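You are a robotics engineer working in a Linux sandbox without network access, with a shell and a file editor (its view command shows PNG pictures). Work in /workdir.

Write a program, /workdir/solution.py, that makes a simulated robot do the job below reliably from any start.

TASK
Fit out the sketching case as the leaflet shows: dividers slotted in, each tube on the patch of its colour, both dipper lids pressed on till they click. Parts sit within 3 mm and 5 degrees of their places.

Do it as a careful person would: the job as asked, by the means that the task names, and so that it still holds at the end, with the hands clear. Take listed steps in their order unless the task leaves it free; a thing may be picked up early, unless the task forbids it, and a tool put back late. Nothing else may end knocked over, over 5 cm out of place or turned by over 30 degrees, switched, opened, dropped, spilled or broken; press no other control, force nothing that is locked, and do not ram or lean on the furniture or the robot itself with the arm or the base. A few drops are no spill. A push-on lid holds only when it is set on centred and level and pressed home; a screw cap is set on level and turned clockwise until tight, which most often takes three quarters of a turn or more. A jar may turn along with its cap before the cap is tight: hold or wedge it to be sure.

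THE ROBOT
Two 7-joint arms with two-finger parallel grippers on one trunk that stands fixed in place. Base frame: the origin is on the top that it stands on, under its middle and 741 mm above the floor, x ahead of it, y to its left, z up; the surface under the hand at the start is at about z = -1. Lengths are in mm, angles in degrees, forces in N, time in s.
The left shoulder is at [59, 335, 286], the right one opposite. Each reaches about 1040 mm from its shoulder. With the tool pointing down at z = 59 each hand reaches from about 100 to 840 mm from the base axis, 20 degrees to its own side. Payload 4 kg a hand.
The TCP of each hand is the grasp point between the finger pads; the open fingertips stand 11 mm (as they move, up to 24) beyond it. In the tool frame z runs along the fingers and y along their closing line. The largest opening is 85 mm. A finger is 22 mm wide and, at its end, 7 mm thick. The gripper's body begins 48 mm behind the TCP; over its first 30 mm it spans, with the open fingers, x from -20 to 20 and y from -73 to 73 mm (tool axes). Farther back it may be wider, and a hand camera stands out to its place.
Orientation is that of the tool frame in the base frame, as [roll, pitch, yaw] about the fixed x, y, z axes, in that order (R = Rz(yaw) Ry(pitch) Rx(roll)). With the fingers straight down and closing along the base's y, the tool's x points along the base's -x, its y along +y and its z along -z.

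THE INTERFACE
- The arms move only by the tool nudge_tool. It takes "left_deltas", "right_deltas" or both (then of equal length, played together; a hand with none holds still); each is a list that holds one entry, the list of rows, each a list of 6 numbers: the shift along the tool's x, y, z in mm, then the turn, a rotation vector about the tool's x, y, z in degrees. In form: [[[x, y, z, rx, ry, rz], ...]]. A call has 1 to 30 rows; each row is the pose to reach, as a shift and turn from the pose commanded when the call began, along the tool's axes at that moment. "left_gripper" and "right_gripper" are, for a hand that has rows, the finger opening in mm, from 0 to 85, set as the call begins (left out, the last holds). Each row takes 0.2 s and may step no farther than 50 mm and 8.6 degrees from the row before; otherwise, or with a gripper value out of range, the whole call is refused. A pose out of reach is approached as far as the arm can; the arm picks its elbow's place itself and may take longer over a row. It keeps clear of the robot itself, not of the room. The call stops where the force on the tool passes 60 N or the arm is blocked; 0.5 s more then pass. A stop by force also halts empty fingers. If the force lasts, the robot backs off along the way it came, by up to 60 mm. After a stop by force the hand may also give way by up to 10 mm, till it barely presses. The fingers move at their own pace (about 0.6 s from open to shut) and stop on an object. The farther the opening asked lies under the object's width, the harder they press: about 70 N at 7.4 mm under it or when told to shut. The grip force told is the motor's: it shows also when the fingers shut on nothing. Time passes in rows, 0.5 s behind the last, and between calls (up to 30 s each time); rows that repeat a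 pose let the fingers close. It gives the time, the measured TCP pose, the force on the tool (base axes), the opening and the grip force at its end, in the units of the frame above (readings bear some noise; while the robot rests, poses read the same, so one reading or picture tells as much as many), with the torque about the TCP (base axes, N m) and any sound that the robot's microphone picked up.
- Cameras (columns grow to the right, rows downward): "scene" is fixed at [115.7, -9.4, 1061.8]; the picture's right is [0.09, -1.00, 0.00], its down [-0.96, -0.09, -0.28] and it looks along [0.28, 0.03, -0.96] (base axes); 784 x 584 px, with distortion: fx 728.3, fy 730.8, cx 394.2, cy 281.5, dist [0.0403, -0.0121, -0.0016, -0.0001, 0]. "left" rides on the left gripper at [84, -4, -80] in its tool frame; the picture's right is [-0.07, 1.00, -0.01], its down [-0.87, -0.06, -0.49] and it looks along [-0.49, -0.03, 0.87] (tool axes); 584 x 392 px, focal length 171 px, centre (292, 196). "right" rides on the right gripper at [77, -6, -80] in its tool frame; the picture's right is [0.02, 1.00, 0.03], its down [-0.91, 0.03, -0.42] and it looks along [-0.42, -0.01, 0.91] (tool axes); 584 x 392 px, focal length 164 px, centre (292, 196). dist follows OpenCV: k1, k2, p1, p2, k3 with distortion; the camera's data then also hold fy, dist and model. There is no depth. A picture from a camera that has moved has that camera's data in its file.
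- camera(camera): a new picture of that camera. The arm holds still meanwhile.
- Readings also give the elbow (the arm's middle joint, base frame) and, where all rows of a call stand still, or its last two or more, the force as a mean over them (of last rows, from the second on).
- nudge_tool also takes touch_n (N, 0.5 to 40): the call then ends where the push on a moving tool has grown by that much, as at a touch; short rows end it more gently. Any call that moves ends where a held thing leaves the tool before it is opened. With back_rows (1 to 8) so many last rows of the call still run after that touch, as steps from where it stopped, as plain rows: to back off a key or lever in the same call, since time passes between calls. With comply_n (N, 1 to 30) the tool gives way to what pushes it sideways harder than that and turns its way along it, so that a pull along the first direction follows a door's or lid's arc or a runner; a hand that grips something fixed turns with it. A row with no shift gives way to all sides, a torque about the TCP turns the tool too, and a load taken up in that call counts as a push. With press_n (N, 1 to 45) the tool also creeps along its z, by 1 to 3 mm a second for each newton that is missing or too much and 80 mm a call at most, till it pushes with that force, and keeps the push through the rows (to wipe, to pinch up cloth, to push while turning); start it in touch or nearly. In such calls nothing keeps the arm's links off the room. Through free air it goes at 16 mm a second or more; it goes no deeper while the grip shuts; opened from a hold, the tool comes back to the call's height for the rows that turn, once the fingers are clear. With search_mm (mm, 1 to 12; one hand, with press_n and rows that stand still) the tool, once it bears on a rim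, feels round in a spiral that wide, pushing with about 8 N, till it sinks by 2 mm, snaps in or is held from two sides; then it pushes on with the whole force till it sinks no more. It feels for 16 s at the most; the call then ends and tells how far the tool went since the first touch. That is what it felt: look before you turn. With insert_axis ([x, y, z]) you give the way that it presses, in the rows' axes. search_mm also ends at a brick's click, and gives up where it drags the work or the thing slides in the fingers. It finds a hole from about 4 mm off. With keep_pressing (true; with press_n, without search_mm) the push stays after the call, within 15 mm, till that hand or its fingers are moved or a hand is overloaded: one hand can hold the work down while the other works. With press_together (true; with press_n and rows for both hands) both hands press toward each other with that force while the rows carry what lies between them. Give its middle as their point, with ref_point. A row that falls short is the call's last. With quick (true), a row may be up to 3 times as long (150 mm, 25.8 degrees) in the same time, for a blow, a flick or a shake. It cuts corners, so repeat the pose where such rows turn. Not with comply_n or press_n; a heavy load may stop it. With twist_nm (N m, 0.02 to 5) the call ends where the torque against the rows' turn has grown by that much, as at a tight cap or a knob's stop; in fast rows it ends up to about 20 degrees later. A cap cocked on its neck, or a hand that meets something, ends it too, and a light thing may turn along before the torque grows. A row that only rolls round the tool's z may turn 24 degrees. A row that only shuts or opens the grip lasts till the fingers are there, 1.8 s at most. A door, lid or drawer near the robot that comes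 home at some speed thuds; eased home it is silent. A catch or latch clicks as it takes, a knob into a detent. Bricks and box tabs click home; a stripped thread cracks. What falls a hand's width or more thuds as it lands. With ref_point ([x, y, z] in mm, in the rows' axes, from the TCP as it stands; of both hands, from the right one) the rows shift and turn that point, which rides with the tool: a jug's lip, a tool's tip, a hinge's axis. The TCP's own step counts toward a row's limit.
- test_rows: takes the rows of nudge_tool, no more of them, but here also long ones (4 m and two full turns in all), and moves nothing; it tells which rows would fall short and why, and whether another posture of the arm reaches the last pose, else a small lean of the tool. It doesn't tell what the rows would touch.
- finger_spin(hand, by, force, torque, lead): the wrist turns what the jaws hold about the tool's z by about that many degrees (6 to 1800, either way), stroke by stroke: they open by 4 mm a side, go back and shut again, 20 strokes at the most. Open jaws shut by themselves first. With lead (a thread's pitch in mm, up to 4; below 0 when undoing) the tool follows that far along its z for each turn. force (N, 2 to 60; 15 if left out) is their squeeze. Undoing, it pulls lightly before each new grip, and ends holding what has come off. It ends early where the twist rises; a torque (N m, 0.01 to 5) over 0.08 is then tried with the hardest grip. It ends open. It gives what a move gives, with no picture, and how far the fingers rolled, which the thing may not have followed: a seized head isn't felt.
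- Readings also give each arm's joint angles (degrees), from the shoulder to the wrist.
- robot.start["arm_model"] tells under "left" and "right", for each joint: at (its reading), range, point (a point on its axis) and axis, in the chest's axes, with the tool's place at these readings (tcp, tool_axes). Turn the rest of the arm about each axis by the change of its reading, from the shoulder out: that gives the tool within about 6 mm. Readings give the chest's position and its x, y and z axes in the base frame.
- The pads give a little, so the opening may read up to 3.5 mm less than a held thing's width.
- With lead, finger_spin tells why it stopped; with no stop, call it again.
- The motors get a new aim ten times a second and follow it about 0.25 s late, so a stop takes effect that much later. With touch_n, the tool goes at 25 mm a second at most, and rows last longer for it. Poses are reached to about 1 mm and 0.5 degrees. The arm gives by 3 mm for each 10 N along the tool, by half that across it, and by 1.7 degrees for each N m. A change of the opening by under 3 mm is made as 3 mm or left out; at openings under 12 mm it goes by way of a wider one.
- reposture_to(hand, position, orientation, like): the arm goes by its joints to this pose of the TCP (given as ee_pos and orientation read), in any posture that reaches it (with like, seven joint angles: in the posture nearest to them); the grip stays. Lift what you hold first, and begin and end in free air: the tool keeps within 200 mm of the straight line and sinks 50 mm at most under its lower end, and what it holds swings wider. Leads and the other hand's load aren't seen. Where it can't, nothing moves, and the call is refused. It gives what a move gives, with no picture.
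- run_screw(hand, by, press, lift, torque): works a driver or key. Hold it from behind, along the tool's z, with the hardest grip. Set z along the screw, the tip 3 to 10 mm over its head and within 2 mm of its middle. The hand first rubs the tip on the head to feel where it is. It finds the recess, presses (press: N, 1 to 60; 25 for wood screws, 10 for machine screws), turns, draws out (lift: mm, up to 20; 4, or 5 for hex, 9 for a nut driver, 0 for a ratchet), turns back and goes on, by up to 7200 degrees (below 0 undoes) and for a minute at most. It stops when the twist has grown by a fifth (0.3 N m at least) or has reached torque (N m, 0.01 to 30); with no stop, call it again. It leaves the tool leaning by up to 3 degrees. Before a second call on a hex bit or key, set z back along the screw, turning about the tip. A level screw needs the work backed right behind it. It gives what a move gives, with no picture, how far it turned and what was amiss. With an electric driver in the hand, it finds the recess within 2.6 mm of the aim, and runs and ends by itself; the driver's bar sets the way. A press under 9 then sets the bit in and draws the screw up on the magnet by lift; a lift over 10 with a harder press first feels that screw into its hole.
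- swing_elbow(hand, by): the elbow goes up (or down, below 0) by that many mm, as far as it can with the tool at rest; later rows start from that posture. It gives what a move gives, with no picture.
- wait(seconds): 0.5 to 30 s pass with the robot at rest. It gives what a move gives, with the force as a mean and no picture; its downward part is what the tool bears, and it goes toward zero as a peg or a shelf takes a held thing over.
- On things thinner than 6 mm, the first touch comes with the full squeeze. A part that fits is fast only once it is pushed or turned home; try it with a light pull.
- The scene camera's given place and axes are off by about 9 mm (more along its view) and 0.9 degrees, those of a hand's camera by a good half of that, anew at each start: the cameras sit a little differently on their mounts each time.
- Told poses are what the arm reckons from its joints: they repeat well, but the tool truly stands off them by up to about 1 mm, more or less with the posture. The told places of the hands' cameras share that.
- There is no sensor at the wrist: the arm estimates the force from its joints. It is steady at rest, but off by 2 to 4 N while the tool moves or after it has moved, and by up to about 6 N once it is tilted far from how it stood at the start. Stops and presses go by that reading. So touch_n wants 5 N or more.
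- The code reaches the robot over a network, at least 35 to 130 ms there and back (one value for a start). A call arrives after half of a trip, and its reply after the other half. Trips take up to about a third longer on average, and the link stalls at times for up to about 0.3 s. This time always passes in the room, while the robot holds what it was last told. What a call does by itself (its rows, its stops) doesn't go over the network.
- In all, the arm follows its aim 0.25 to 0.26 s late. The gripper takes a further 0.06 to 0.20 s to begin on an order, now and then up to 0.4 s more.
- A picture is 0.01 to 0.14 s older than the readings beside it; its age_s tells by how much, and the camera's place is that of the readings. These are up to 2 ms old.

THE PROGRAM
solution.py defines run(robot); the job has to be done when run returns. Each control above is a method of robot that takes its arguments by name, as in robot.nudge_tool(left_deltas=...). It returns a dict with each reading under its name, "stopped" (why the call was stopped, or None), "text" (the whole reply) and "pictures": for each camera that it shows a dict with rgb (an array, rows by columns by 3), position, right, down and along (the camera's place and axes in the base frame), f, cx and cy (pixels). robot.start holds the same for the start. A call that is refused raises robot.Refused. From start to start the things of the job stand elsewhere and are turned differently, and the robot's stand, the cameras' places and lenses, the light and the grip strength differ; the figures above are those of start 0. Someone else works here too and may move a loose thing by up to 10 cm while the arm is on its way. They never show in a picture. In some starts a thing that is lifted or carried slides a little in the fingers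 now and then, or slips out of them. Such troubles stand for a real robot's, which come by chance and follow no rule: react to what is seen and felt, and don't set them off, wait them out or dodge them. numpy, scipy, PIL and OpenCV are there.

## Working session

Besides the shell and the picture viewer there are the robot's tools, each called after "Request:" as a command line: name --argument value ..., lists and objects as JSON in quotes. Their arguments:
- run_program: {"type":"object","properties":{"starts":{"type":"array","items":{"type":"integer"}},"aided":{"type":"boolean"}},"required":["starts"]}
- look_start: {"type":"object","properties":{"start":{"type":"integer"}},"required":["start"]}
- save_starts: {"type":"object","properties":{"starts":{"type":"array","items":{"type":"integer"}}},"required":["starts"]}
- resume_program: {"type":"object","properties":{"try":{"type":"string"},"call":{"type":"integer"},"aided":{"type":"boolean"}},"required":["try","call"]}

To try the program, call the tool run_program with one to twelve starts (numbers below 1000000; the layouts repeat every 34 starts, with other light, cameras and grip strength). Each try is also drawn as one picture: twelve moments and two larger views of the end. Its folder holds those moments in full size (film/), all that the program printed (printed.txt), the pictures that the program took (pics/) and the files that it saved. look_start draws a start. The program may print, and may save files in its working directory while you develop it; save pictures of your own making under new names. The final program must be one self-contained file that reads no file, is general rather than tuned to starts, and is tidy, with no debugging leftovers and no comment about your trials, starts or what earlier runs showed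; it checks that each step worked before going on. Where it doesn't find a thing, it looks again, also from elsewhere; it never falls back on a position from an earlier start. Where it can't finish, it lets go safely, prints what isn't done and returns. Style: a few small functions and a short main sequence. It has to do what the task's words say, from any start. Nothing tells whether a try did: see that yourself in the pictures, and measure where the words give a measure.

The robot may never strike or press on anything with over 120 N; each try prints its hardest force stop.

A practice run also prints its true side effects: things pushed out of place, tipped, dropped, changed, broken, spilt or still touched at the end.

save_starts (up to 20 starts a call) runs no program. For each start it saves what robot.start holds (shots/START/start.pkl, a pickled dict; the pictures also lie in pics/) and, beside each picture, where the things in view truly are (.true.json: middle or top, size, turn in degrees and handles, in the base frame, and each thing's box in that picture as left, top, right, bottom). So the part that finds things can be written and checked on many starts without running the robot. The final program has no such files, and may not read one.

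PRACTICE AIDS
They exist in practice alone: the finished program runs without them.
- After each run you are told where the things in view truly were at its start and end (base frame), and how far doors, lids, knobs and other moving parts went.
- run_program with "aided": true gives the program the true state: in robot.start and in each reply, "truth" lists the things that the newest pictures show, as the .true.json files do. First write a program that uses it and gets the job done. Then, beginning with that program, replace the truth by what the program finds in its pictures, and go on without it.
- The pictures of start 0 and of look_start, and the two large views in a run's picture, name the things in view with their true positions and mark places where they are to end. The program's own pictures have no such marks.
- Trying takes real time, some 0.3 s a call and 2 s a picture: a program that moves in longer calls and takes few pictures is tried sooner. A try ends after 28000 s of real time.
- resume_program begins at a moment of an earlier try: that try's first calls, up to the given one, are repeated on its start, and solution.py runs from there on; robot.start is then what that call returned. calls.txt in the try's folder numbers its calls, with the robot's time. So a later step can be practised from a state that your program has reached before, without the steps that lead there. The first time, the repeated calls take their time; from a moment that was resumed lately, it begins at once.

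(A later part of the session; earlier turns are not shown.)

Request:
run_program --starts '[408,409,410,411,412,413,414,415,416,417,418,419]'

```text
start 408: the program ran to its end; ended at 1360 s after 832 calls; force stops 0; side effects: none; picture: runs/038_start408/film.png
truly, at the start (base frame, mm): long divider middle [443.0, 167.0, 27.0], turned 171.0 degrees; long divider middle [451.0, 210.0, 30.0], turned 174.0 degrees; short divider middle [440.0, 247.0, 30.0], turned 168.0 degrees; short divider middle [458.0, 289.0, 30.0], turned -6.0 degrees; short divider middle [462.0, 328.0, 30.0], turned 174.0 degrees; short divider middle [466.0, 367.0, 30.0], turned 174.0 degrees; yellow gouache tube middle [287.0, -294.0, 23.0], turned 1.0 degrees; red gouache tube middle [422.0, -315.0, 23.0], turned 171.0 degrees; blue gouache tube middle [341.0, -329.0, 23.0], turned -169.0 degrees; green gouache tube middle [513.0, -319.0, 23.0], turned -27.0 degrees; white gouache tube middle [177.0, -333.0, 23.0], turned -176.0 degrees; water dipper middle [254.0, -205.0, 27.0], turned -156.0 degrees; travel brush middle [309.0, 310.0, 25.0], turned 84.0 degrees; water dipper middle [563.0, -317.0, 15.0], turned -167.0 degrees; travel brush middle [260.0, 315.0, 25.0], turned 84.0 degrees; round sponge middle [478.0, -249.0, 24.0]
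truly, at the end (base frame, mm): long divider middle [403.0, 5.0, 28.0], turned 85.0 degrees; long divider middle [350.0, 10.0, 28.0], turned 84.0 degrees; short divider middle [420.0, -76.0, 28.0], turned -6.0 degrees; short divider middle [426.0, -24.0, 28.0], turned -6.0 degrees; short divider middle [430.0, 28.0, 28.0], turned -5.0 degrees; short divider middle [435.0, 81.0, 28.0], turned -6.0 degrees; yellow gouache tube middle [466.0, 104.0, 29.0], turned -93.0 degrees; red gouache tube middle [462.0, 50.0, 29.0], turned -97.0 degrees; blue gouache tube middle [458.0, 0.0, 29.0], turned -96.0 degrees; green gouache tube middle [452.0, -52.0, 29.0], turned -96.0 degrees; white gouache tube middle [448.0, -106.0, 29.0], turned -94.0 degrees; water dipper middle [387.0, 112.0, 32.0], turned -155.0 degrees; travel brush middle [330.0, 11.0, 36.0], turned -96.0 degrees; water dipper middle [382.0, 60.0, 32.0], turned -138.0 degrees; travel brush middle [309.0, 13.0, 36.0], turned -96.0 degrees; round sponge middle [375.0, 7.0, 30.0]
lid: it is no longer there
The case is fitted out.

start 409: the program ran to its end; ended at 1169 s after 759 calls; force stops 0; side effects: none; picture: runs/038_start409/film.png
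truly, at the start (base frame, mm): long divider middle [469.0, 241.0, 20.0], turned 7.0 degrees; long divider middle [465.0, 276.0, 20.0], turned -173.0 degrees; short divider middle [460.0, 315.0, 20.0], turned -173.0 degrees; short divider middle [456.0, 353.0, 20.0], turned -173.0 degrees; short divider middle [451.0, 391.0, 20.0], turned -173.0 degrees; short divider middle [447.0, 429.0, 20.0], turned 7.0 degrees; yellow gouache tube middle [469.0, -233.0, 13.0], turned 171.0 degrees; red gouache tube middle [408.0, -250.0, 13.0], turned -172.0 degrees; blue gouache tube middle [267.0, -135.0, 3.0], turned 16.0 degrees; green gouache tube middle [288.0, -261.0, 9.0], turned -32.0 degrees; white gouache tube middle [585.0, -250.0, 13.0], turned 121.0 degrees; water dipper middle [448.0, -102.0, 17.0], turned 93.0 degrees; travel brush middle [310.0, 342.0, 15.0], turned 97.0 degrees; water dipper middle [597.0, -168.0, 17.0], turned -2.0 degrees; travel brush middle [261.0, 337.0, 15.0], turned 97.0 degrees; round sponge middle [340.0, -157.0, 14.0]
truly, at the end (base frame, mm): long divider middle [463.0, 71.0, 18.0], turned -83.0 degrees; long divider middle [411.0, 65.0, 18.0], turned -83.0 degrees; short divider middle [495.0, -3.0, 18.0], turned 7.0 degrees; short divider middle [490.0, 48.0, 18.0], turned 7.0 degrees; short divider middle [484.0, 98.0, 18.0], turned 7.0 degrees; short divider middle [477.0, 150.0, 18.0], turned 6.0 degrees; yellow gouache tube middle [504.0, 178.0, 19.0], turned -83.0 degrees; red gouache tube middle [510.0, 127.0, 19.0], turned -83.0 degrees; blue gouache tube middle [515.0, 75.0, 19.0], turned -83.0 degrees; green gouache tube middle [521.0, 25.0, 19.0], turned -84.0 degrees; white gouache tube middle [527.0, -23.0,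 19.0], turned -83.0 degrees; water dipper middle [424.0, 169.0, 22.0], turned 106.0 degrees; travel brush middle [392.0, 62.0, 26.0], turned -83.0 degrees; water dipper middle [430.0, 120.0, 22.0], turned 14.0 degrees; travel brush middle [371.0, 60.0, 26.0], turned -83.0 degrees; round sponge middle [436.0, 68.0, 20.0]
The case is fitted out.

start 410: the program ran to its end; ended at 1542 s after 936 calls; force stops 0; side effects: none; picture: runs/038_start410/film.png
truly, at the start (base frame, mm): long divider middle [470.0, 179.0, 29.0], turned -5.0 degrees; long divider middle [473.0, 216.0, 29.0], turned 175.0 degrees; short divider middle [477.0, 257.0, 29.0], turned -5.0 degrees; short divider middle [480.0, 298.0, 29.0], turned -5.0 degrees; short divider middle [484.0, 338.0, 29.0], turned -5.0 degrees; short divider middle [487.0, 378.0, 29.0], turned -5.0 degrees; yellow gouache tube middle [295.0, -334.0, 22.0], turned -10.0 degrees; red gouache tube middle [596.0, -354.0, 17.0], turned 112.0 degrees; blue gouache tube middle [233.0, -321.0, 22.0], turned 144.0 degrees; green gouache tube middle [463.0, -328.0, 22.0], turned -135.0 degrees; white gouache tube middle [380.0, -349.0, 22.0], turned 48.0 degrees; water dipper middle [202.0, -305.0, 26.0], turned -73.0 degrees; travel brush middle [326.0, 318.0, 24.0], turned 85.0 degrees; water dipper middle [213.0, -246.0, 26.0], turned -18.0 degrees; travel brush middle [275.0, 322.0, 24.0], turned 85.0 degrees; round sponge middle [527.0, -262.0, 23.0]
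truly, at the end (base frame, mm): long divider middle [426.0, 4.0, 27.0], turned -95.0 degrees; long divider middle [371.0, 8.0, 27.0], turned 85.0 degrees; short divider middle [445.0, -79.0, 27.0], turned -5.0 degrees; short divider middle [449.0, -25.0, 27.0], turned -5.0 degrees; short divider middle [454.0, 28.0, 27.0], turned -5.0 degrees; short divider middle [486.0, 358.0, 18.0], turned -5.0 degrees; yellow gouache tube middle [492.0, 108.0, 28.0], turned -95.0 degrees; red gouache tube middle [487.0, 53.0, 28.0], turned -94.0 degrees; blue gouache tube middle [482.0, -1.0, 28.0], turned -94.0 degrees; green gouache tube middle [477.0, -56.0, 28.0], turned -93.0 degrees; white gouache tube middle [472.0, -109.0, 28.0], turned -93.0 degrees; water dipper middle [404.0, 62.0, 32.0], turned -72.0 degrees; travel brush middle [351.0, 10.0, 36.0], turned -95.0 degrees; water dipper middle [409.0, 114.0, 32.0], turned -15.0 degrees; travel brush middle [330.0, 12.0, 35.0], turned -95.0 degrees; round sponge middle [397.0, 7.0, 29.0]
short divider: stopped in row 4 (left hand): the held thing left the tool; the commanded pose is now the measured one
short divider: neither hand can take it
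short divider: neither hand can take it
short divider: neither hand can take it
short divider: neither hand can take it
short divider: neither hand can take it
short divider: neither hand can take it
short divider: neither hand can take it
Not done: short divider

start 411: the program ran to its end; ended at 1492 s after 839 calls; force stops 0; side effects: none; picture: runs/038_start411/film.png
truly, at the start (base frame, mm): long divider middle [455.0, 259.0, 26.0], turned 6.0 degrees; long divider middle [451.0, 296.0, 26.0], turned -174.0 degrees; short divider middle [447.0, 336.0, 26.0], turned 6.0 degrees; short divider middle [442.0, 376.0, 26.0], turned -174.0 degrees; short divider middle [438.0, 416.0, 26.0], turned 6.0 degrees; short divider middle [433.0, 456.0, 26.0], turned -174.0 degrees; yellow gouache tube middle [471.0, -255.0, 20.0], turned 6.0 degrees; red gouache tube middle [282.0, -254.0, 20.0], turned -77.0 degrees; blue gouache tube middle [527.0, -249.0, 20.0], turned 23.0 degrees; green gouache tube middle [629.0, -240.0, 20.0], turned -6.0 degrees; white gouache tube middle [398.0, -264.0, 20.0], turned 6.0 degrees; water dipper middle [348.0, -174.0, 23.0], turned -24.0 degrees; travel brush middle [289.0, 366.0, 21.0], turned 96.0 degrees; water dipper middle [572.0, -145.0, 23.0], turned 80.0 degrees; travel brush middle [239.0, 360.0, 21.0], turned 96.0 degrees; round sponge middle [461.0, -148.0, 21.0]
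truly, at the end (base frame, mm): long divider middle [447.0, 81.0, 25.0], turned 97.0 degrees; long divider middle [393.0, 75.0, 25.0], turned -84.0 degrees; short divider middle [480.0, 4.0, 25.0], turned 7.0 degrees; short divider middle [475.0, 57.0, 25.0], turned 7.0 degrees; short divider middle [469.0, 110.0, 25.0], turned 7.0 degrees; short divider middle [463.0, 164.0, 25.0], turned 7.0 degrees; yellow gouache tube middle [491.0, 193.0, 25.0], turned -83.0 degrees; red gouache tube middle [497.0, 141.0, 25.0], turned -83.0 degrees; blue gouache tube middle [503.0, 87.0, 25.0], turned -82.0 degrees; green gouache tube middle [507.0, 34.0, 25.0], turned -84.0 degrees; white gouache tube middle [515.0, -20.0, 25.0], turned -82.0 degrees; water dipper middle [414.0, 132.0, 29.0], turned -23.0 degrees; travel brush middle [373.0, 72.0, 33.0], turned -84.0 degrees; water dipper middle [408.0, 185.0, 29.0], turned 140.0 degrees; travel brush middle [352.0, 70.0, 33.0], turned -84.0 degrees; round sponge middle [421.0, 78.0, 26.0]
The case is fitted out.

start 412: the program ran to its end; ended at 1571 s after 943 calls; force stops 0; side effects: none; picture: runs/038_start412/film.png
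truly, at the start (base frame, mm): long divider middle [534.0, 226.0, 25.0], turned 4.0 degrees; long divider middle [531.0, 261.0, 25.0], turned -176.0 degrees; short divider middle [528.0, 301.0, 25.0], turned -176.0 degrees; short divider middle [525.0, 339.0, 25.0], turned -176.0 degrees; short divider middle [522.0, 378.0, 25.0], turned -176.0 degrees; short divider middle [520.0, 417.0, 25.0], turned 4.0 degrees; yellow gouache tube middle [667.0, -252.0, 18.0], turned -26.0 degrees; red gouache tube middle [519.0, -274.0, 18.0], turned 135.0 degrees; blue gouache tube middle [315.0, -19.0, 8.0], turned -1.0 degrees; green gouache tube middle [600.0, -267.0, 18.0], turned -49.0 degrees; white gouache tube middle [454.0, -287.0, 18.0], turned 143.0 degrees; water dipper middle [511.0, -188.0, 22.0], turned -112.0 degrees; travel brush middle [377.0, 335.0, 20.0], turned 94.0 degrees; water dipper middle [669.0, -103.0, 22.0], turned -156.0 degrees; travel brush middle [329.0, 325.0, 20.0], turned 94.0 degrees; round sponge middle [572.0, -138.0, 19.0]
truly, at the end (base frame, mm): long divider middle [519.0, 54.0, 23.0], turned 94.0 degrees; long divider middle [466.0, 50.0, 23.0], turned 94.0 degrees; short divider middle [549.0, -21.0, 23.0], turned 4.0 degrees; short divider middle [545.0, 30.0, 23.0], turned 4.0 degrees; short divider middle [541.0, 81.0, 23.0], turned 4.0 degrees; short divider middle [537.0, 133.0, 23.0], turned 4.0 degrees; yellow gouache tube middle [564.0, 161.0, 24.0], turned -88.0 degrees; red gouache tube middle [568.0, 109.0, 24.0], turned -85.0 degrees; blue gouache tube middle [574.0, 58.0, 17.0], turned 95.0 degrees; green gouache tube middle [576.0, 6.0, 24.0], turned -85.0 degrees; white gouache tube middle [580.0, -45.0,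 24.0], turned -86.0 degrees; water dipper middle [490.0, 105.0, 27.0], turned -96.0 degrees; travel brush middle [447.0, 49.0, 31.0], turned -86.0 degrees; water dipper middle [485.0, 155.0, 27.0], turned -156.0 degrees; travel brush middle [427.0, 47.0, 31.0], turned -86.0 degrees; round sponge middle [492.0, 52.0, 25.0]
long divider: stopped in row 4 (left hand): the held thing left the tool; the commanded pose is now the measured one
green tube: stopped in row 4 (right hand): the held thing left the tool; the commanded pose is now the measured one
blue tube: stopped in row 5 (right hand): the held thing left the tool; the commanded pose is now the measured one
The case is fitted out.

start 413: the simulator could not run this start; take another

start 414: the program ran to its end; ended at 1479 s after 917 calls; force stops 0; side effects: none; picture: runs/038_start414/film.png
truly, at the start (base frame, mm): long divider middle [505.0, 152.0, 23.0], turned 174.0 degrees; long divider middle [509.0, 197.0, 20.0], turned 178.0 degrees; short divider middle [513.0, 231.0, 23.0], turned 174.0 degrees; short divider middle [517.0, 272.0, 23.0], turned -6.0 degrees; short divider middle [522.0, 312.0, 23.0], turned 174.0 degrees; short divider middle [526.0, 352.0, 23.0], turned -6.0 degrees; yellow gouache tube middle [574.0, -341.0, 16.0], turned 21.0 degrees; red gouache tube middle [388.0, -346.0, 16.0], turned 154.0 degrees; blue gouache tube middle [256.0, -328.0, 16.0], turned 174.0 degrees; green gouache tube middle [343.0, -319.0, 16.0], turned -26.0 degrees; white gouache tube middle [482.0, -385.0, 16.0], turned 166.0 degrees; water dipper middle [239.0, -5.0, 15.0], turned -35.0 degrees; travel brush middle [363.0, 295.0, 18.0], turned 84.0 degrees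; water dipper middle [282.0, -247.0, 20.0], turned 70.0 degrees; travel brush middle [312.0, 300.0, 18.0], turned 84.0 degrees; round sponge middle [202.0, -369.0, 12.0]
truly, at the end (base frame, mm): long divider middle [457.0, -18.0, 21.0], turned -95.0 degrees; long divider middle [401.0, -12.0, 21.0], turned -96.0 degrees; short divider middle [474.0, -102.0, 21.0], turned -6.0 degrees; short divider middle [480.0, -48.0, 21.0], turned -6.0 degrees; short divider middle [485.0, 6.0, 21.0], turned -6.0 degrees; short divider middle [489.0, 60.0, 21.0], turned -6.0 degrees; yellow gouache tube middle [523.0, 84.0, 22.0], turned -97.0 degrees; red gouache tube middle [519.0, 29.0, 22.0], turned -95.0 degrees; blue gouache tube middle [512.0, -25.0, 22.0], turned -95.0 degrees; green gouache tube middle [508.0, -79.0, 22.0], turned -95.0 degrees; white gouache tube middle [502.0, -133.0, 22.0], turned -94.0 degrees; water dipper middle [434.0, 38.0, 26.0], turned -31.0 degrees; travel brush middle [382.0, -11.0, 30.0], turned -96.0 degrees; water dipper middle [439.0, 92.0, 26.0], turned 89.0 degrees; travel brush middle [360.0, -10.0, 30.0], turned -96.0 degrees; round sponge middle [429.0, -16.0, 23.0]
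dipper: it is no longer there
dipper: it is no longer there
The case is fitted out.

start 415: the program ran to its end; ended at 1552 s after 867 calls; force stops 0; side effects: none; picture: runs/038_start415/film.png
truly, at the start (base frame, mm): long divider middle [522.0, 193.0, 26.0], turned -4.0 degrees; long divider middle [525.0, 229.0, 26.0], turned 176.0 degrees; short divider middle [527.0, 269.0, 26.0], turned -4.0 degrees; short divider middle [522.0, 308.0, 26.0], turned 176.0 degrees; short divider middle [533.0, 347.0, 26.0], turned -4.0 degrees; short divider middle [536.0, 386.0, 26.0], turned 176.0 degrees; yellow gouache tube middle [362.0, -306.0, 19.0], turned 164.0 degrees; red gouache tube middle [608.0, -386.0, 8.0], turned -74.0 degrees; blue gouache tube middle [246.0, -318.0, 14.0], turned -30.0 degrees; green gouache tube middle [422.0, -254.0, 19.0], turned -4.0 degrees; white gouache tube middle [533.0, -302.0, 19.0], turned -111.0 degrees; water dipper middle [472.0, -160.0, 22.0], turned 36.0 degrees; travel brush middle [382.0, 325.0, 20.0], turned 86.0 degrees; water dipper middle [310.0, -205.0, 22.0], turned 114.0 degrees; travel brush middle [332.0, 328.0, 21.0], turned -94.0 degrees; round sponge middle [520.0, -227.0, 20.0]
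truly, at the end (base frame, mm): long divider middle [482.0, 25.0, 24.0], turned -94.0 degrees; long divider middle [429.0, 29.0, 24.0], turned 86.0 degrees; short divider middle [501.0, -55.0, 24.0], turned -4.0 degrees; short divider middle [505.0, -3.0, 24.0], turned -4.0 degrees; short divider middle [508.0, 49.0, 24.0], turned -4.0 degrees; short divider middle [512.0, 101.0, 24.0], turned -4.0 degrees; yellow gouache tube middle [543.0, 127.0, 25.0], turned -95.0 degrees; red gouache tube middle [539.0, 71.0, 25.0], turned -93.0 degrees; blue gouache tube middle [537.0, 22.0, 25.0], turned -93.0 degrees; green gouache tube middle [532.0, -30.0, 25.0], turned -95.0 degrees; white gouache tube middle [529.0, -82.0, 25.0], turned -94.0 degrees; water dipper middle [463.0, 130.0, 28.0], turned 85.0 degrees; travel brush middle [410.0, 30.0, 32.0], turned -94.0 degrees; water dipper middle [460.0, 79.0, 28.0], turned 114.0 degrees; travel brush middle [389.0, 32.0, 32.0], turned -94.0 degrees; round sponge middle [457.0, 27.0, 26.0]
white tube: it needs a better grip
blue tube: it is not in the fingers
The case is fitted out.

start 416: the simulator could not run this start; take another

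start 417: the program ran to its end; ended at 1332 s after 833 calls; force stops 0; side effects: none; picture: runs/038_start417/film.png
truly, at the start (base frame, mm): long divider middle [496.0, 198.0, 25.0], turned 2.0 degrees; long divider middle [495.0, 234.0, 25.0], turned -178.0 degrees; short divider middle [493.0, 274.0, 25.0], turned -178.0 degrees; short divider middle [484.0, 305.0, 25.0], turned -172.0 degrees; short divider middle [491.0, 351.0, 25.0], turned 2.0 degrees; short divider middle [489.0, 390.0, 25.0], turned 2.0 degrees; yellow gouache tube middle [467.0, -321.0, 18.0], turned 157.0 degrees; red gouache tube middle [536.0, -293.0, 18.0], turned -5.0 degrees; blue gouache tube middle [275.0, -335.0, 8.0], turned 10.0 degrees; green gouache tube middle [629.0, -299.0, 18.0], turned -15.0 degrees; white gouache tube middle [409.0, -294.0, 18.0], turned 156.0 degrees; water dipper middle [642.0, -193.0, 21.0], turned -70.0 degrees; travel brush middle [343.0, 314.0, 19.0], turned 92.0 degrees; water dipper middle [541.0, -196.0, 21.0], turned 59.0 degrees; travel brush middle [294.0, 312.0, 19.0], turned 92.0 degrees; round sponge middle [485.0, -209.0, 19.0]
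truly, at the end (base frame, mm): long divider middle [475.0, 27.0, 23.0], turned -88.0 degrees; long divider middle [422.0, 26.0, 23.0], turned -88.0 degrees; short divider middle [502.0, -50.0, 23.0], turned 2.0 degrees; short divider middle [500.0, 2.0, 23.0], turned 2.0 degrees; short divider middle [498.0, 54.0, 23.0], turned 2.0 degrees; short divider middle [496.0, 106.0, 23.0], turned 2.0 degrees; yellow gouache tube middle [524.0, 133.0, 24.0], turned -88.0 degrees; red gouache tube middle [526.0, 80.0, 24.0], turned -88.0 degrees; blue gouache tube middle [528.0, 29.0, 24.0], turned -89.0 degrees; green gouache tube middle [532.0, -23.0, 24.0], turned -88.0 degrees; white gouache tube middle [533.0, -74.0, 24.0], turned -89.0 degrees; water dipper middle [446.0, 78.0, 27.0], turned -38.0 degrees; travel brush middle [403.0, 24.0, 31.0], turned -88.0 degrees; water dipper middle [444.0, 129.0, 27.0], turned 102.0 degrees; travel brush middle [382.0, 24.0, 30.0], turned -88.0 degrees; round sponge middle [447.0, 26.0, 25.0]
The case is fitted out.

start 418: the program ran to its end; ended at 1423 s after 860 calls; force stops 0; side effects: none; picture: runs/038_start418/film.png
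truly, at the start (base frame, mm): long divider middle [338.0, 224.0, 23.0], turned -179.0 degrees; long divider middle [358.0, 272.0, 22.0], turned -179.0 degrees; short divider middle [352.0, 305.0, 26.0], turned 4.0 degrees; short divider middle [349.0, 344.0, 26.0], turned -176.0 degrees; short divider middle [346.0, 382.0, 26.0], turned -176.0 degrees; short divider middle [344.0, 420.0, 26.0], turned 4.0 degrees; yellow gouache tube middle [254.0, -271.0, 19.0], turned -67.0 degrees; red gouache tube middle [552.0, -314.0, 8.0], turned -8.0 degrees; blue gouache tube middle [148.0, -294.0, 8.0], turned -16.0 degrees; green gouache tube middle [366.0, -257.0, 19.0], turned -36.0 degrees; white gouache tube middle [424.0, -245.0, 19.0], turned -27.0 degrees; water dipper middle [244.0, -189.0, 22.0], turned -9.0 degrees; travel brush middle [201.0, 340.0, 20.0], turned 94.0 degrees; water dipper middle [470.0, -106.0, 22.0], turned -164.0 degrees; travel brush middle [153.0, 336.0, 20.0], turned 94.0 degrees; round sponge middle [159.0, 87.0, 20.0]
truly, at the end (base frame, mm): long divider middle [342.0, 59.0, 24.0], turned 94.0 degrees; long divider middle [289.0, 56.0, 24.0], turned 94.0 degrees; short divider middle [371.0, -16.0, 24.0], turned 4.0 degrees; short divider middle [368.0, 35.0, 24.0], turned 4.0 degrees; short divider middle [364.0, 87.0, 24.0], turned 4.0 degrees; short divider middle [360.0, 138.0, 24.0], turned 4.0 degrees; yellow gouache tube middle [388.0, 166.0, 25.0], turned -85.0 degrees; red gouache tube middle [391.0, 115.0, 25.0], turned -84.0 degrees; blue gouache tube middle [396.0, 64.0, 25.0], turned -87.0 degrees; green gouache tube middle [399.0, 11.0, 25.0], turned -85.0 degrees; white gouache tube middle [403.0, -39.0, 25.0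], turned -86.0 degrees; water dipper middle [312.0, 110.0, 28.0], turned -8.0 degrees; travel brush middle [270.0, 55.0, 32.0], turned -86.0 degrees; water dipper middle [308.0, 159.0, 28.0], turned -147.0 degrees; travel brush middle [250.0, 52.0, 32.0], turned -86.0 degrees; round sponge middle [316.0, 58.0, 25.0]
The case is fitted out.

start 419: the simulator could not run this start; take another
```

```bash
cd /workdir && ls runs/038_start412 && ls runs/038_start412/pics | wc -l && cat runs/038_start412/printed.txt && head -c 600 runs/038_start412/calls.txt; ls runs/038_start413 2>/dev/null; wc -l src/*.py
```

```text
calls.txt
film
film.png
pics
printed.txt
solution.py
642
long divider: stopped in row 4 (left hand): the held thing left the tool; the commanded pose is now the measured one
green tube: stopped in row 4 (right hand): the held thing left the tool; the commanded pose is now the measured one
blue tube: stopped in row 5 (right hand): the held thing left the tool; the commanded pose is now the measured one
The case is fitted out.
1 9.8 s reposture_to
2 14.9 s reposture_to
3 19.9 s reposture_to
4 25.3 s reposture_to
5 25.4 s camera
6 26.7 s reposture_to
7 26.7 s camera
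8 30.0 s reposture_to
9 33.0 s reposture_to
10 33.1 s camera
11 39.6 s reposture_to
12 39.7 s camera
13 42.0 s reposture_to
14 42.0 s camera
15 44.4 s reposture_to
16 44.4 s camera
17 52.0 s reposture_to
18 55.3 s reposture_to
19 55.4 s camera
20 57.2 s reposture_to
21 57.3 s camera
22 60.1 s reposture_to
23 60.1 s camera
24 62.7 s reposture_to
25 62.7 s camera
26 64.3 s reposture_to
27 64.3 s camera
28 66.3 s reposture_to
29 66.3 s camera
30 68.1 s repospics
printed.txt
solution.py
   155 src/a_geometry.py
   191 src/b_vision.py
    46 src/b_zdebug.py
   190 src/c_parts.py
   120 src/collect.py
   204 src/d_search.py
   246 src/e_arm.py
    68 src/explib.py
   234 src/f_bench.py
   196 src/g_planning.py
   289 src/h_handling.py
   219 src/i_job.py
     7 src/z_debug.py
  2165 total
```

View /workdir/runs/038_start412/film.png

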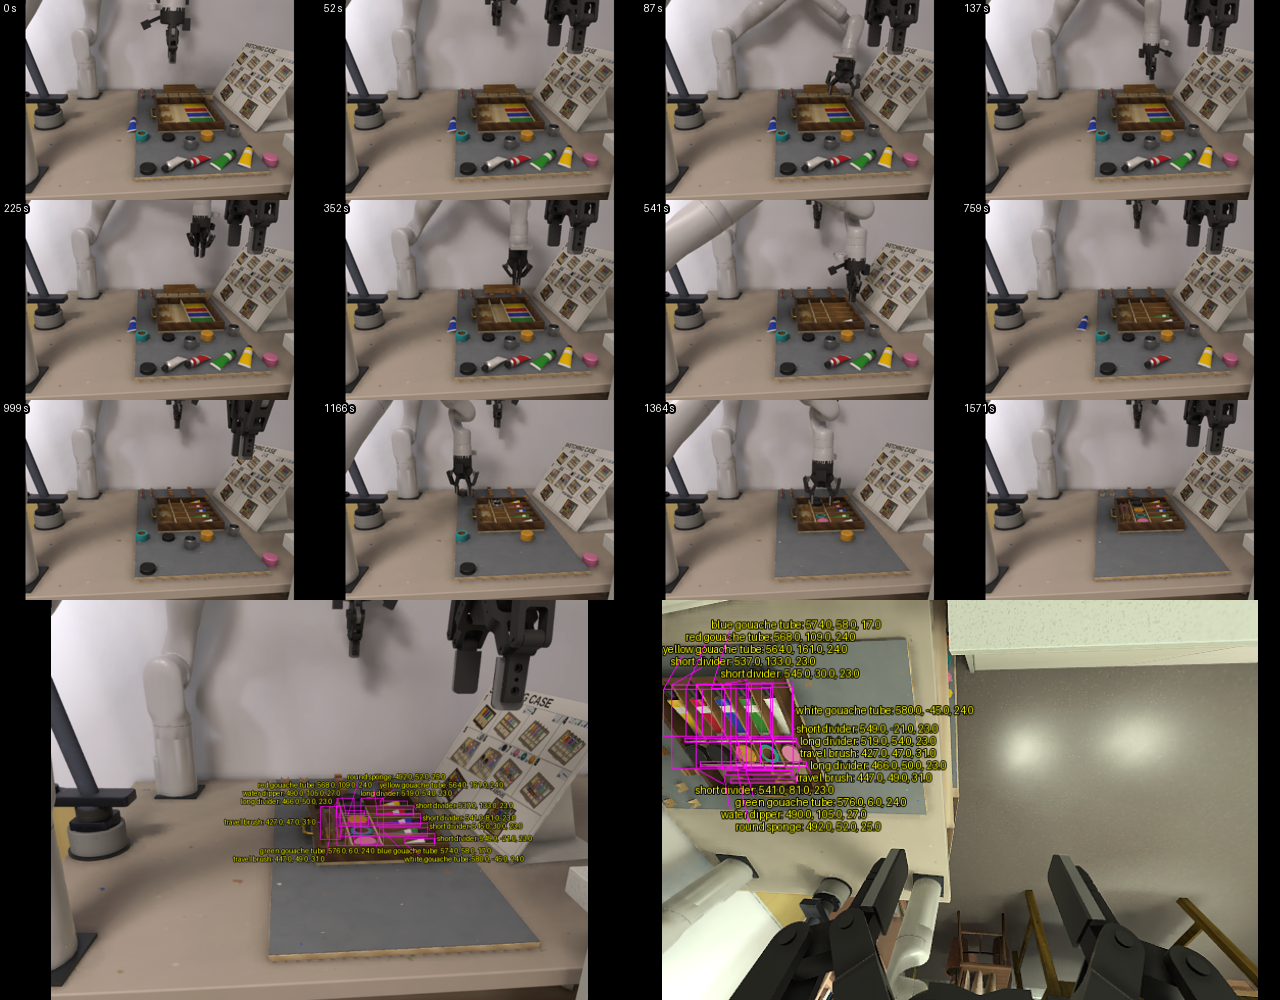

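```bash
cd /workdir && cat show.py && ls runs/038_start412/pics | grep png | tail -30 | tr '\n' ' ' && cat src/c_parts.py
```

```text
from lib import *
b=replay(sys.argv[1]);ns=[min(b.N,key=lambda k:abs(k-int(a))) for a in sys.argv[2:]]
ims=[(b.V[n].rgb*b.V[n].lens.balance).clip(0,255).astype(np.uint8)[20:350,110:480,::-1].copy() for n in ns]
mont(ims,min(3,len(ns)),'v/s.png',1.3,ns)
921_left.png 922_right.png 925_left.png 927_left.png 929_left.png 937_left.png 940_left.png 942_left.png 946_left.png 948_left.png 950_left.png 953_left.png 954_right.png 957_left.png 959_left.png 961_left.png 967_left.png 970_left.png 972_left.png 977_left.png 979_left.png 981_left.png 984_left.png 985_right.png 989_right.png 991_right.png 993_right.png 995_right.png 997_right.png 999_right.png # ---------------------------------------------------------------- the kit, at a scale of 1
# The case's frame lies in the middle of its floor, x away from the handle, y toward the yellow patch.

PAINTS = ('yellow', 'red', 'blue', 'green', 'white')
COLUMNS = 52.56 * np.array([2, 1, 0, -1, -2])
SHORT_SLOTS = 52.56 * np.array([-1.5, -.5, .5, 1.5])
LONG_SLOTS, SHORT_NOTCHES, BRUSH_RESTS = (.93, -52.73), (-24.45, -78.08), (-71.43, -93.5)
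TUBE_ROW, CELL_ROW, WALL_TOP, BOARD, TABLE = 55.64, -25.9, 28.57, -5.5, -17.3
STAND_SLOTS = np.r_[box([-74.6, 133.4], [172.3, 208.8], [0]), box([-25.6, 84.4], [249.3, 288.6, 328, 367.6], [0])]


def spans(half_length, gaps, half_gap):
    ends = sorted([-half_length, *(gap + side * half_gap for gap in gaps for side in (-1, 1)), half_length])
    return list(zip(ends[::2], ends[1::2]))


def lying(*rings):
    return lathe(*rings, sides=16)[:, [2, 0, 1]]


def divider(colour, half_length, notches, side, chamfer):
    """A plate with notches in its upper (side 1) or lower (side -1) edge."""
    solids = [(colour, box([-half_length, half_length], [-1.9, 1.9], [-11.2 * side, -.55 * side]))]
    for a, b in spans(half_length, notches, 2.68):
        cut_a, cut_b = (chamfer * (side < 0 or abs(end) < half_length) for end in (a, b))
        outline = [(a, -.55), (b, -.55), (b, 9.2), (b - cut_b, 11.2), (a + cut_a, 11.2), (a, 9.2)]
        solids.append((colour, [(x, y, side * z) for x, z in outline for y in (-1.9, 1.9)]))
    return solids


def empty_case():
    height = [.25, WALL_TOP]
    walls = [box(xs, [-134.28, 134.28], height) for xs in ([-118.69, -108.48], [113.2, 118.69])]
    walls += [box([108.48, 113.2], ys, height) for ys in spans(134.28, SHORT_SLOTS, 2.62)]
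    for side in (-1, 1):
        walls.append(box([-118.69, 118.69], [side * 134.28, side * 139.89], height))
        walls += [box(xs, [side * 129.57, side * 134.28], height) for xs in spans(108.48, LONG_SLOTS, 2.62)]
    rests = [np.r_[box([x], [y - 3.9, y + 3.9], [.2, 13.6]), box([x + side * 10.1], [y - 3.9, y + 3.9], [.2, 23.1])]
             for x in BRUSH_RESTS for y in (-49.9, 49.9) for side in (-1, 1)]
    floor, handle = box([-108, 108], [-129, 129], [TABLE, -.7]), box([-143, -119.5], [-46, 46], [7, 16])
    return ([('walnut', wall) for wall in walls] + PATCHES + [('beech', rest) for rest in rests]
            + [(None, floor), (None, handle)])


def stands():
    """The cheeks between which the dividers and the brushes are laid out."""
    cheeks = [box([-10, 10], [side * 2.8, side * 9.5], [BOARD, 12]) + slot for slot in STAND_SLOTS for side in (-1, 1)]
    cheeks += [box([side * 7, side * 12], [-4, 4], [BOARD, 12]) + [x, y, 0]
               for x in (-170, -120.5) for y in (263, 345) for side in (-1, 1)]
    return [('beech', cheek) for cheek in cheeks]


def tube(paint):
    rings = (-46, 16.8, 1), (-39.3, 16.8, 1), (3.6, 13.3, 9.25), (16.7, 12.7, 11.2), (28.7, 12.1)
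    body = [(colour, lying(a, (b[0] - .1, *b[1:]))) for colour, a, b in zip(('white', paint) * 2, rings, rings[1:])]
    if paint == 'white':
        body = [(paint, lying(*rings[:2])), (paint, lying(*rings[1:]))]
    return body[::-1] + [('steel', lying((28.7, 11.6), (33.1, 7.15))), ('black', lying((33.2, 7.35), (45.7, 7.35)))]


PATCHES = [(paint, box(TUBE_ROW + np.array([-46.33, 46.33]), [y - 18.98, y + 18.98], [-.04, 0]))
           for paint, y in zip(PAINTS, COLUMNS)]
GROUND = [(None, box([-195.5, 168.5], [-385, 385], [TABLE, BOARD])), ('birch', box([-900, 900], [-450, 450], [-60, TABLE]))]
SOLIDS = {
    'long divider': divider('birch', 133, SHORT_SLOTS, 1, .85),
    'short divider': divider('beech', 86.43, SHORT_NOTCHES, -1, 1.75),
    'brush': [('maroon', lying((-80.6, 3.4), (-71.1, 4.55), (15.9, 4.5), (34.5, 4.1))),
              ('brass', lying((34.6, 4.2), (61.5, 3.25))), ('beech', lying((61.5, 3.25), (70.9, 3.25), (82.1, .3)))],
    **{paint + ' tube': tube(paint) for paint in PAINTS},
    'soap': [('pink', lathe((-12.25, 18.6), (-9.75, 21.08), (9.75, 21.08), (12.25, 18.6)))],
    'tape': [('teal', lathe((-11.15, 20.95), (11.15, 20.95))), ('walnut', lathe((11.2, 12.7), (11.24, 12.7)))],
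    'sponge': [('orange', lathe((-13.3, 18.15), (-10.3, 21.15), (10.3, 21.15), (13.3, 18.15)))],
    'lid': [('black', lathe((-5.9, 21.2), (5.88, 20.95))), ('steel', lathe((5.86, 21), (5.9, 21)))],
    'dipper': [('steel', lathe((-15.6, 20), (8.9, 20.2), (10.4, 17.6))), ('steel', lathe((10.4, 17.6), (15.6, 17.6))),
               ('steel', lathe((15.65, 16.1), (15.69, 16.1)))]}
GRIPS = {  # squeeze below the width, height of the fingertips, places along the part (best first), rolls
    'long divider': (9, -7, (0, -52, 52), (0, 5, 10, 15)), 'short divider': (9, -7, (6, 25, -4), (0, 4, 8, 11, 14, 16, 18, 21)),
    'brush': (4, -4.5, (0, 15, -15, 30), (0,)), 'tube': (5, -7, (44.4,), (6,)),
    'dipper': (3.5, 3.4, (0,), (0,)), 'lid': (3.5, -3.4, (0,), (0,)), 'soap': (3.5, 4.7, (0,), (0,)),
    'tape': (3.5, 6, (0,), (0,)), 'sponge': (4.5, 2, (0,), (0,))}
PRESSES = {  # where the fingertips bear on a part, if not shut on its middle: along it, height, lean, opening
    'long divider': (0, 11.2, 0, 0), 'short divider': (6, 11.2, 0, 0), 'brush': (0, 3.7, 0, 5), 'tube': (16, 9.5, -5, 13),
    'tape': (0, 11.2, 0, 16), 'dipper': (0, 15.7, 0, 22)}


class Hold(Thing):
    """A part between the pads, with its pose in the tool's frame."""

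    def __init__(self, kind, pose, width):
        super().__init__(kind, pose)
        self.width = width


class Grasp:
    """A way to take a part: the tool's pose on it, and the hold that this gives.

    The fingers may come at a plate askew; it then turns flat to the pads.
    """

    def __init__(self, kind, tips, cost, askew=0):
        points = moved(inverse(tips), kind.points)
        between = points[(abs(points[:, 0]) < 11) & (points[:, 2] < 0)]
        width, self.shallow = np.ptp(between[:, 1]), between[:, 2].min() > -4.5
        tool = tips @ shift(z=-fingertip(width))
        self.tool, self.hold = about(tips[:3, 3], [askew, 0, 0]) @ tool, Hold(kind, inverse(tool), width)
        self.cost, self.spare = cost + 6 * self.shallow, abs(askew) / 3


def usual_grasps(kind, scale, slope, height, places, rolls):
    """Ways to take a part from above as it rests."""
    sides = ((180, 0), (0, 6 * (kind.family == 'tube')))[:2 - kind.round]
    pitches = (0,) if kind.family == 'tube' else range(-45, 46, 15)
    for (rank, along), (azimuth, blind), pitch, roll in itertools.product(
            enumerate(places), sides, pitches, {*rolls, *np.negative(rolls)}):
        askew = roll * (kind.family == 'divider')
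        tips = shift(along * scale, 0, height * scale) @ inverse(slope) @ turn(x=roll - askew) @ pointing_down(azimuth, pitch)
        yield Grasp(kind, tips, 2 * rank + abs(pitch) / 3 + abs(roll) / 3 + blind, askew)


def odd_grasps(kind, scale):
    """Ways to take a part that lies awkwardly, from (place along it, roll, pitch, depth beyond its middle)."""
    leans = range(-30, 31, 15)
    if kind.round:
        ways = [(0, 0, pitch, 3.4) for pitch in range(60, 301, 15)]
        ways += [(0, roll, 0, -9) for roll in (90, 270, 180)[:2 + (kind.name == 'dipper')]]
    elif kind.family == 'divider':
        places = np.arange(38, kind.half[0] / scale - 8, 18)
        ways = itertools.product([*places, *-places], range(0, 360, 90), leans, (1.6, 6))
    elif kind.family == 'tube':
        ways = [*itertools.product((-10, 16), range(0, 180, 15), leans, (4,)),
                *itertools.product((45.2,), range(0, 180, 15), (-30, -18, -7, 4, 14), (3.5,))]
    else:
        ways = itertools.product((-55, -35, 0, 45), (0,), leans, (3,))
    for (along, roll, pitch, depth), azimuth in itertools.product(ways, (180, 0)[:2 - kind.round]):
        tips = shift(along * scale) @ turn(x=roll) @ pointing_down(azimuth, pitch) @ shift(z=depth * scale)
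        yield Grasp(kind, tips, 16 + abs(along) / 10 + abs(pitch) / 6 * (not kind.round) - depth / 2)


class Kind(Shape):
    """One sort of part at the kit's scale: how it rests, which turns leave it the same, how it can be held."""

    def __init__(self, name, scale):
        super().__init__(SOLIDS[name], scale)
        self.name, self.family, self.half = name, name.split()[-1], self.corners.max(0)
        self.round = self.family not in ('divider', 'tube', 'brush')
        slope = turn(y=-7.5 if self.family == 'tube' else 0)
        self.rest, self.heel = self.resting(slope), 6 * (self.family == 'tube')  # a tube heels over to either side
        spins = range(0, 360, 15 if self.round else 180 if name == 'long divider' else 360)
        rolls = range(0, 360, 15 if name == 'brush' else 360 if self.family in ('divider', 'dipper', 'lid') else 180)
        self.symmetries = [turn(z=spin) @ turn(x=roll) for spin in spins for roll in rolls]
        self.notches = scale * {'long divider': box(SHORT_SLOTS, [0], [6]),
                                'short divider': box(SHORT_NOTCHES, [0], [-4])}.get(name, np.zeros((0, 3)))
        self.fixable = np.array([1, 1, 1, name != 'brush', 1, not self.round]) + 1e-3
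        self.squeeze, *grips = GRIPS.get(name) or GRIPS[self.family]
        self.usual_grasps = list(usual_grasps(self, scale, slope, *grips))
        self.grasps = self.usual_grasps + list(odd_grasps(self, scale))
        along, height, lean, self.straddle = PRESSES.get(name) or PRESSES.get(self.family, (0, self.half[2] / scale, 0, 0))
        self.pressing = shift(along * scale, 0, height * scale) @ pointing_down(0, lean) @ shift(z=-fingertip(self.straddle))

    def resting(self, attitude):
        return shift(z=-moved(attitude, self.corners)[:, 2].min()) @ attitude


class Seat:
    """Where a part belongs in the case's frame, and where it was found once it had been put there."""

    def __init__(self, kind, pose, base=None):
        self.kind, self.pose, self.base = kind, pose, base
        self.found, self.needs_click, self.attempts = None, base is not None, 0

    def on_base(self):
        """The seat, centred on the part that it lies on, if there is one."""
        return Seat(self.kind, shift(*(self.base.found - self.pose)[:2, 3]) @ self.pose) if self.base else self


def leaflet(scale):
    """The seats in the order of the leaflet's steps."""
    kinds = {name: Kind(name, scale) for name in SOLIDS}

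    def seat(name, x, y, z=0., yaw=0., base=None):
        return Seat(kinds[name], shift(x * scale, y * scale, z * scale) @ turn(z=yaw) @ kinds[name].rest, base)
    dippers = [seat('dipper', CELL_ROW, y) for y in COLUMNS[:2]]
    return ([seat('long divider', x, 0, yaw=90) for x in LONG_SLOTS]
            + [seat('short divider', 25.6, y, .3) for y in SHORT_SLOTS]
            + [seat(paint + ' tube', TUBE_ROW - .6, y) for paint, y in zip(PAINTS, COLUMNS)][::-1]
            + dippers + [seat('lid', CELL_ROW, y, 24.6, base=dipper) for y, dipper in zip(COLUMNS, dippers)]
            + [seat(name, CELL_ROW, y) for name, y in zip(('soap', 'tape', 'sponge'), COLUMNS[::-1])]
            + [seat('brush', x, 0, 14.7, -90) for x in BRUSH_RESTS])
```

```bash
cd /workdir && cat lib.py | head -70; cat mont.py; python3 - <<'E'
import cv2,numpy as np
ims=[cv2.resize(cv2.imread(f'runs/038_start412/pics/{n}_right.png')[30:300,130:460],None,fx=2,fy=2,interpolation=cv2.INTER_CUBIC) for n in (989,991,993,995,997,999)]
cv2.imwrite('v/a.png',np.vstack([np.hstack(ims[:2]),np.hstack(ims[2:4]),np.hstack(ims[4:])]))
E
```

```text
import os;os.environ["OPENBLAS_NUM_THREADS"]="1"
import pickle,glob,sys,time
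from mont import mont
for f in sorted(glob.glob('/workdir/src/[a-z]_*.py')): exec(compile(open(f).read(),f,'exec'))
np.set_printoptions(suppress=True,precision=2,linewidth=200)
def data(s):
    f=sorted(glob.glob(f'/workdir/runs/0[01]*_start{s}/views.pkl'))[-1]
    D=pickle.load(open(f,'rb'));D['lens']={h:Lens() for h in ('left','right')};D['V']=[]
    for v in D['views']:
        T=shift(*v['p']);T[:3,:3]=v['R'];w=View(v,D['lens'][v['hand']],Thing(gripper(round(v['w'])),T));w.tag=v['tag'];w.hand=v['hand'];D['V'].append(w)
    return D
STARTS=[0,1,2,3,4,5,6,7,8,9,10,11,12,13,19,24]
def draw(view,things,s=2,crop=None,reach=1.5,others=(),size=None):
    pts=[]
    for t in things:
        o=Outline(t,view,reach,others)
        pts+=[(p,(0,255,0) if st>.5 and abs(off)<.7 else (0,0,255)) for p,off,st in zip(o.pixels,o.offset,o.strength)]
    x0,y0,x1,y1=0,0,584,300
    if crop:
        c=view.project(things[0].position);x0,y0=int(c[0]-crop),int(c[1]-crop);x1,y1=x0+2*crop,y0+2*crop
    M=np.float32([[s,0,s*(.5-x0)-.5],[0,s,s*(.5-y0)-.5]])
    im=cv2.warpAffine((view.rgb*view.lens.balance).clip(0,255).astype(np.uint8)[:,:,::-1],M,(int(s*(x1-x0)),int(s*(y1-y0))),flags=cv2.INTER_CUBIC)
    for p,c in pts:
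        q=np.round(M@[*p,1]).astype(int);cv2.circle(im,tuple(int(a) for a in q),1 if s>2.5 else 0,c,-1)
    return im
def plane(v,T,ra,rb,res,tick=10,gain=1.):
    A=np.arange(*ra,res);B=np.arange(*rb,res);AA,BB=np.meshgrid(A,B)
    P=moved(T,np.stack([AA,BB,0*AA],-1))
    vs=v if isinstance(v,list) else [v]
    im=np.mean([w.colours(w.project(P)) for w in vs],0)
    im=(im*gain).clip(0,255).astype(np.uint8)[:,:,::-1].copy()
    if not tick: return im
    for t in range(int(np.ceil(ra[0]/tick))*tick,int(ra[1]),tick):
        u=int(round((t-ra[0])/res));cv2.putText(im,str(t),(u-10,12),0,.35,(0,255,255))
        for t2 in range(int(np.ceil(rb[0]/tick))*tick,int(rb[1]),tick): cv2.circle(im,(u,int(round((t2-rb[0])/res))),1,(255,255,0),-1)
    for t in range(int(np.ceil(rb[0]/tick))*tick,int(rb[1]),tick):
        u=int(round((t-rb[0])/res));cv2.putText(im,str(t),(2,u+4),0,.35,(0,255,255))
    return im
def caldata(s,f='cal2.pkl'):
    D=data(s);cal=pickle.load(open('/workdir/'+f,'rb'));D['case']={};D['sc']={}
    for h in ('left','right'):
        T,sc,m,w=cal[s,h];D['lens'][h].mount=m;D['lens'][h].balance=np.float32(np.array([185,180,170])/w);D['case'][h]=T;D['sc'][h]=sc
    D['rack'],D['loose']=('left','right') if abs(D['yaw'])<90 else ('right','left')
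    return D
def dimrows(make,dims,scale,shape):
    """displacement (n,3,k) of the shape's samples per unit of each dim"""
    base=make(**dims);W=[]
    J=np.zeros((len(shape.points),3,len(dims)))
    dS=[[ (np.array(b[1],float)-np.array(a[1],float))/.01*scale for a,b in zip(base,make(**{**dims,k:dims[k]+.01}))] for k in dims]
    for i,(o,p,d) in enumerate(zip(shape.owner,shape.points,shape.along)):
        C=shape.hulls[o].points;t=(C-p)@d;on=norm(C-p-t[:,None]*d)<1e-4
        a=np.flatnonzero(on&(t<0))[0];b=np.flatnonzero(on&(t>0))[0];f=-t[a]/(t[b]-t[a])
        J[i]=np.array([s[o][a]*(1-f)+s[o][b]*f for s in dS]).T
    return J
def fitdims(make,dims,jobs,reaches,sig=2.,cal=False,fixed=()):
    """jobs: dicts with pose, scale, views, leeway, others"""
    d0=np.array(list(dims.values()),float);dims=dict(dims);K=len(dims)
    sg=np.array([1e-4 if k in fixed else sig for k in dims])
    for reach in reaches:
        H=np.diag(1/sg**2);g=-(np.array(list(dims.values()))-d0)/sg**2;back=[];per=[]
        for j in jobs:
            sh=Shape(make(**dims),j['scale']);th=Thing(sh,j['pose']);J=dimrows(make,dims,j['scale'],sh);j['thing']=th
            O=[Outline(th,v,reach,j.get('others',())) for v in j['views']]
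            A=np.vstack([np.c_[sensitivity(th.pose,o.points,o.gradients()),-sensitivity(o.view.pose,o.points,o.gradients()),(o.gradients()*(o.points-th.position)).sum(1)] for o in O])[:,:13 if cal else 6]
            B=np.vstack([np.einsum('nj,njk->nk',o.gradients()@th.pose[:3,:3],J[o.index]) for o in O])
            r=np.concatenate([o.offset for o in O]);w=np.concatenate([o.length*o.strength*(.3+.7*o.match)/(1+(o.offset/max(.3,reach/5))**2) for o in O])
            N=inverse((A.T*w)@A+np.diag(1/np.square(j['leeway'])));AB=(A.T*w)@B;Ar=(A.T*w)@r
            Hj=(B.T*w)@B-AB.T@N@AB;gj=(B.T*w)@r-AB.T@N@Ar;H+=Hj;g+=gj;back.append((N,AB,Ar));per.append(np.linalg.solve(Hj+np.diag(1/sg**2),gj));j['mad']=np.median(abs(r[w>.1]))
        dd=np.linalg.solve(H,g);dims={k:v+x for (k,v),x in zip(dims.items(),dd)}
        for j,(N,AB,Ar) in zip(jobs,back):
import sys, cv2, numpy as np
def mont(files, cols, out, scale=1.0, labels=None):
    ims=[cv2.imread(f) if isinstance(f,str) else f for f in files]
    ims=[cv2.resize(i,None,fx=scale,fy=scale,interpolation=cv2.INTER_AREA if scale<1 else cv2.INTER_CUBIC) for i in ims]
    h=max(i.shape[0] for i in ims); w=max(i.shape[1] for i in ims)
    rows=(len(ims)+cols-1)//cols
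    M=np.zeros((rows*h,cols*w,3),np.uint8)
    for k,i in enumerate(ims):
        if labels: cv2.putText(i,str(labels[k]),(5,20),cv2.FONT_HERSHEY_SIMPLEX,0.7,(0,0,255),2)
        M[k//cols*h:k//cols*h+i.shape[0],k%cols*w:k%cols*w+i.shape[1]]=i
    cv2.imwrite(out,M)
if __name__=='__main__':
    mont(sys.argv[4:],int(sys.argv[2]),sys.argv[1],float(sys.argv[3]))
```

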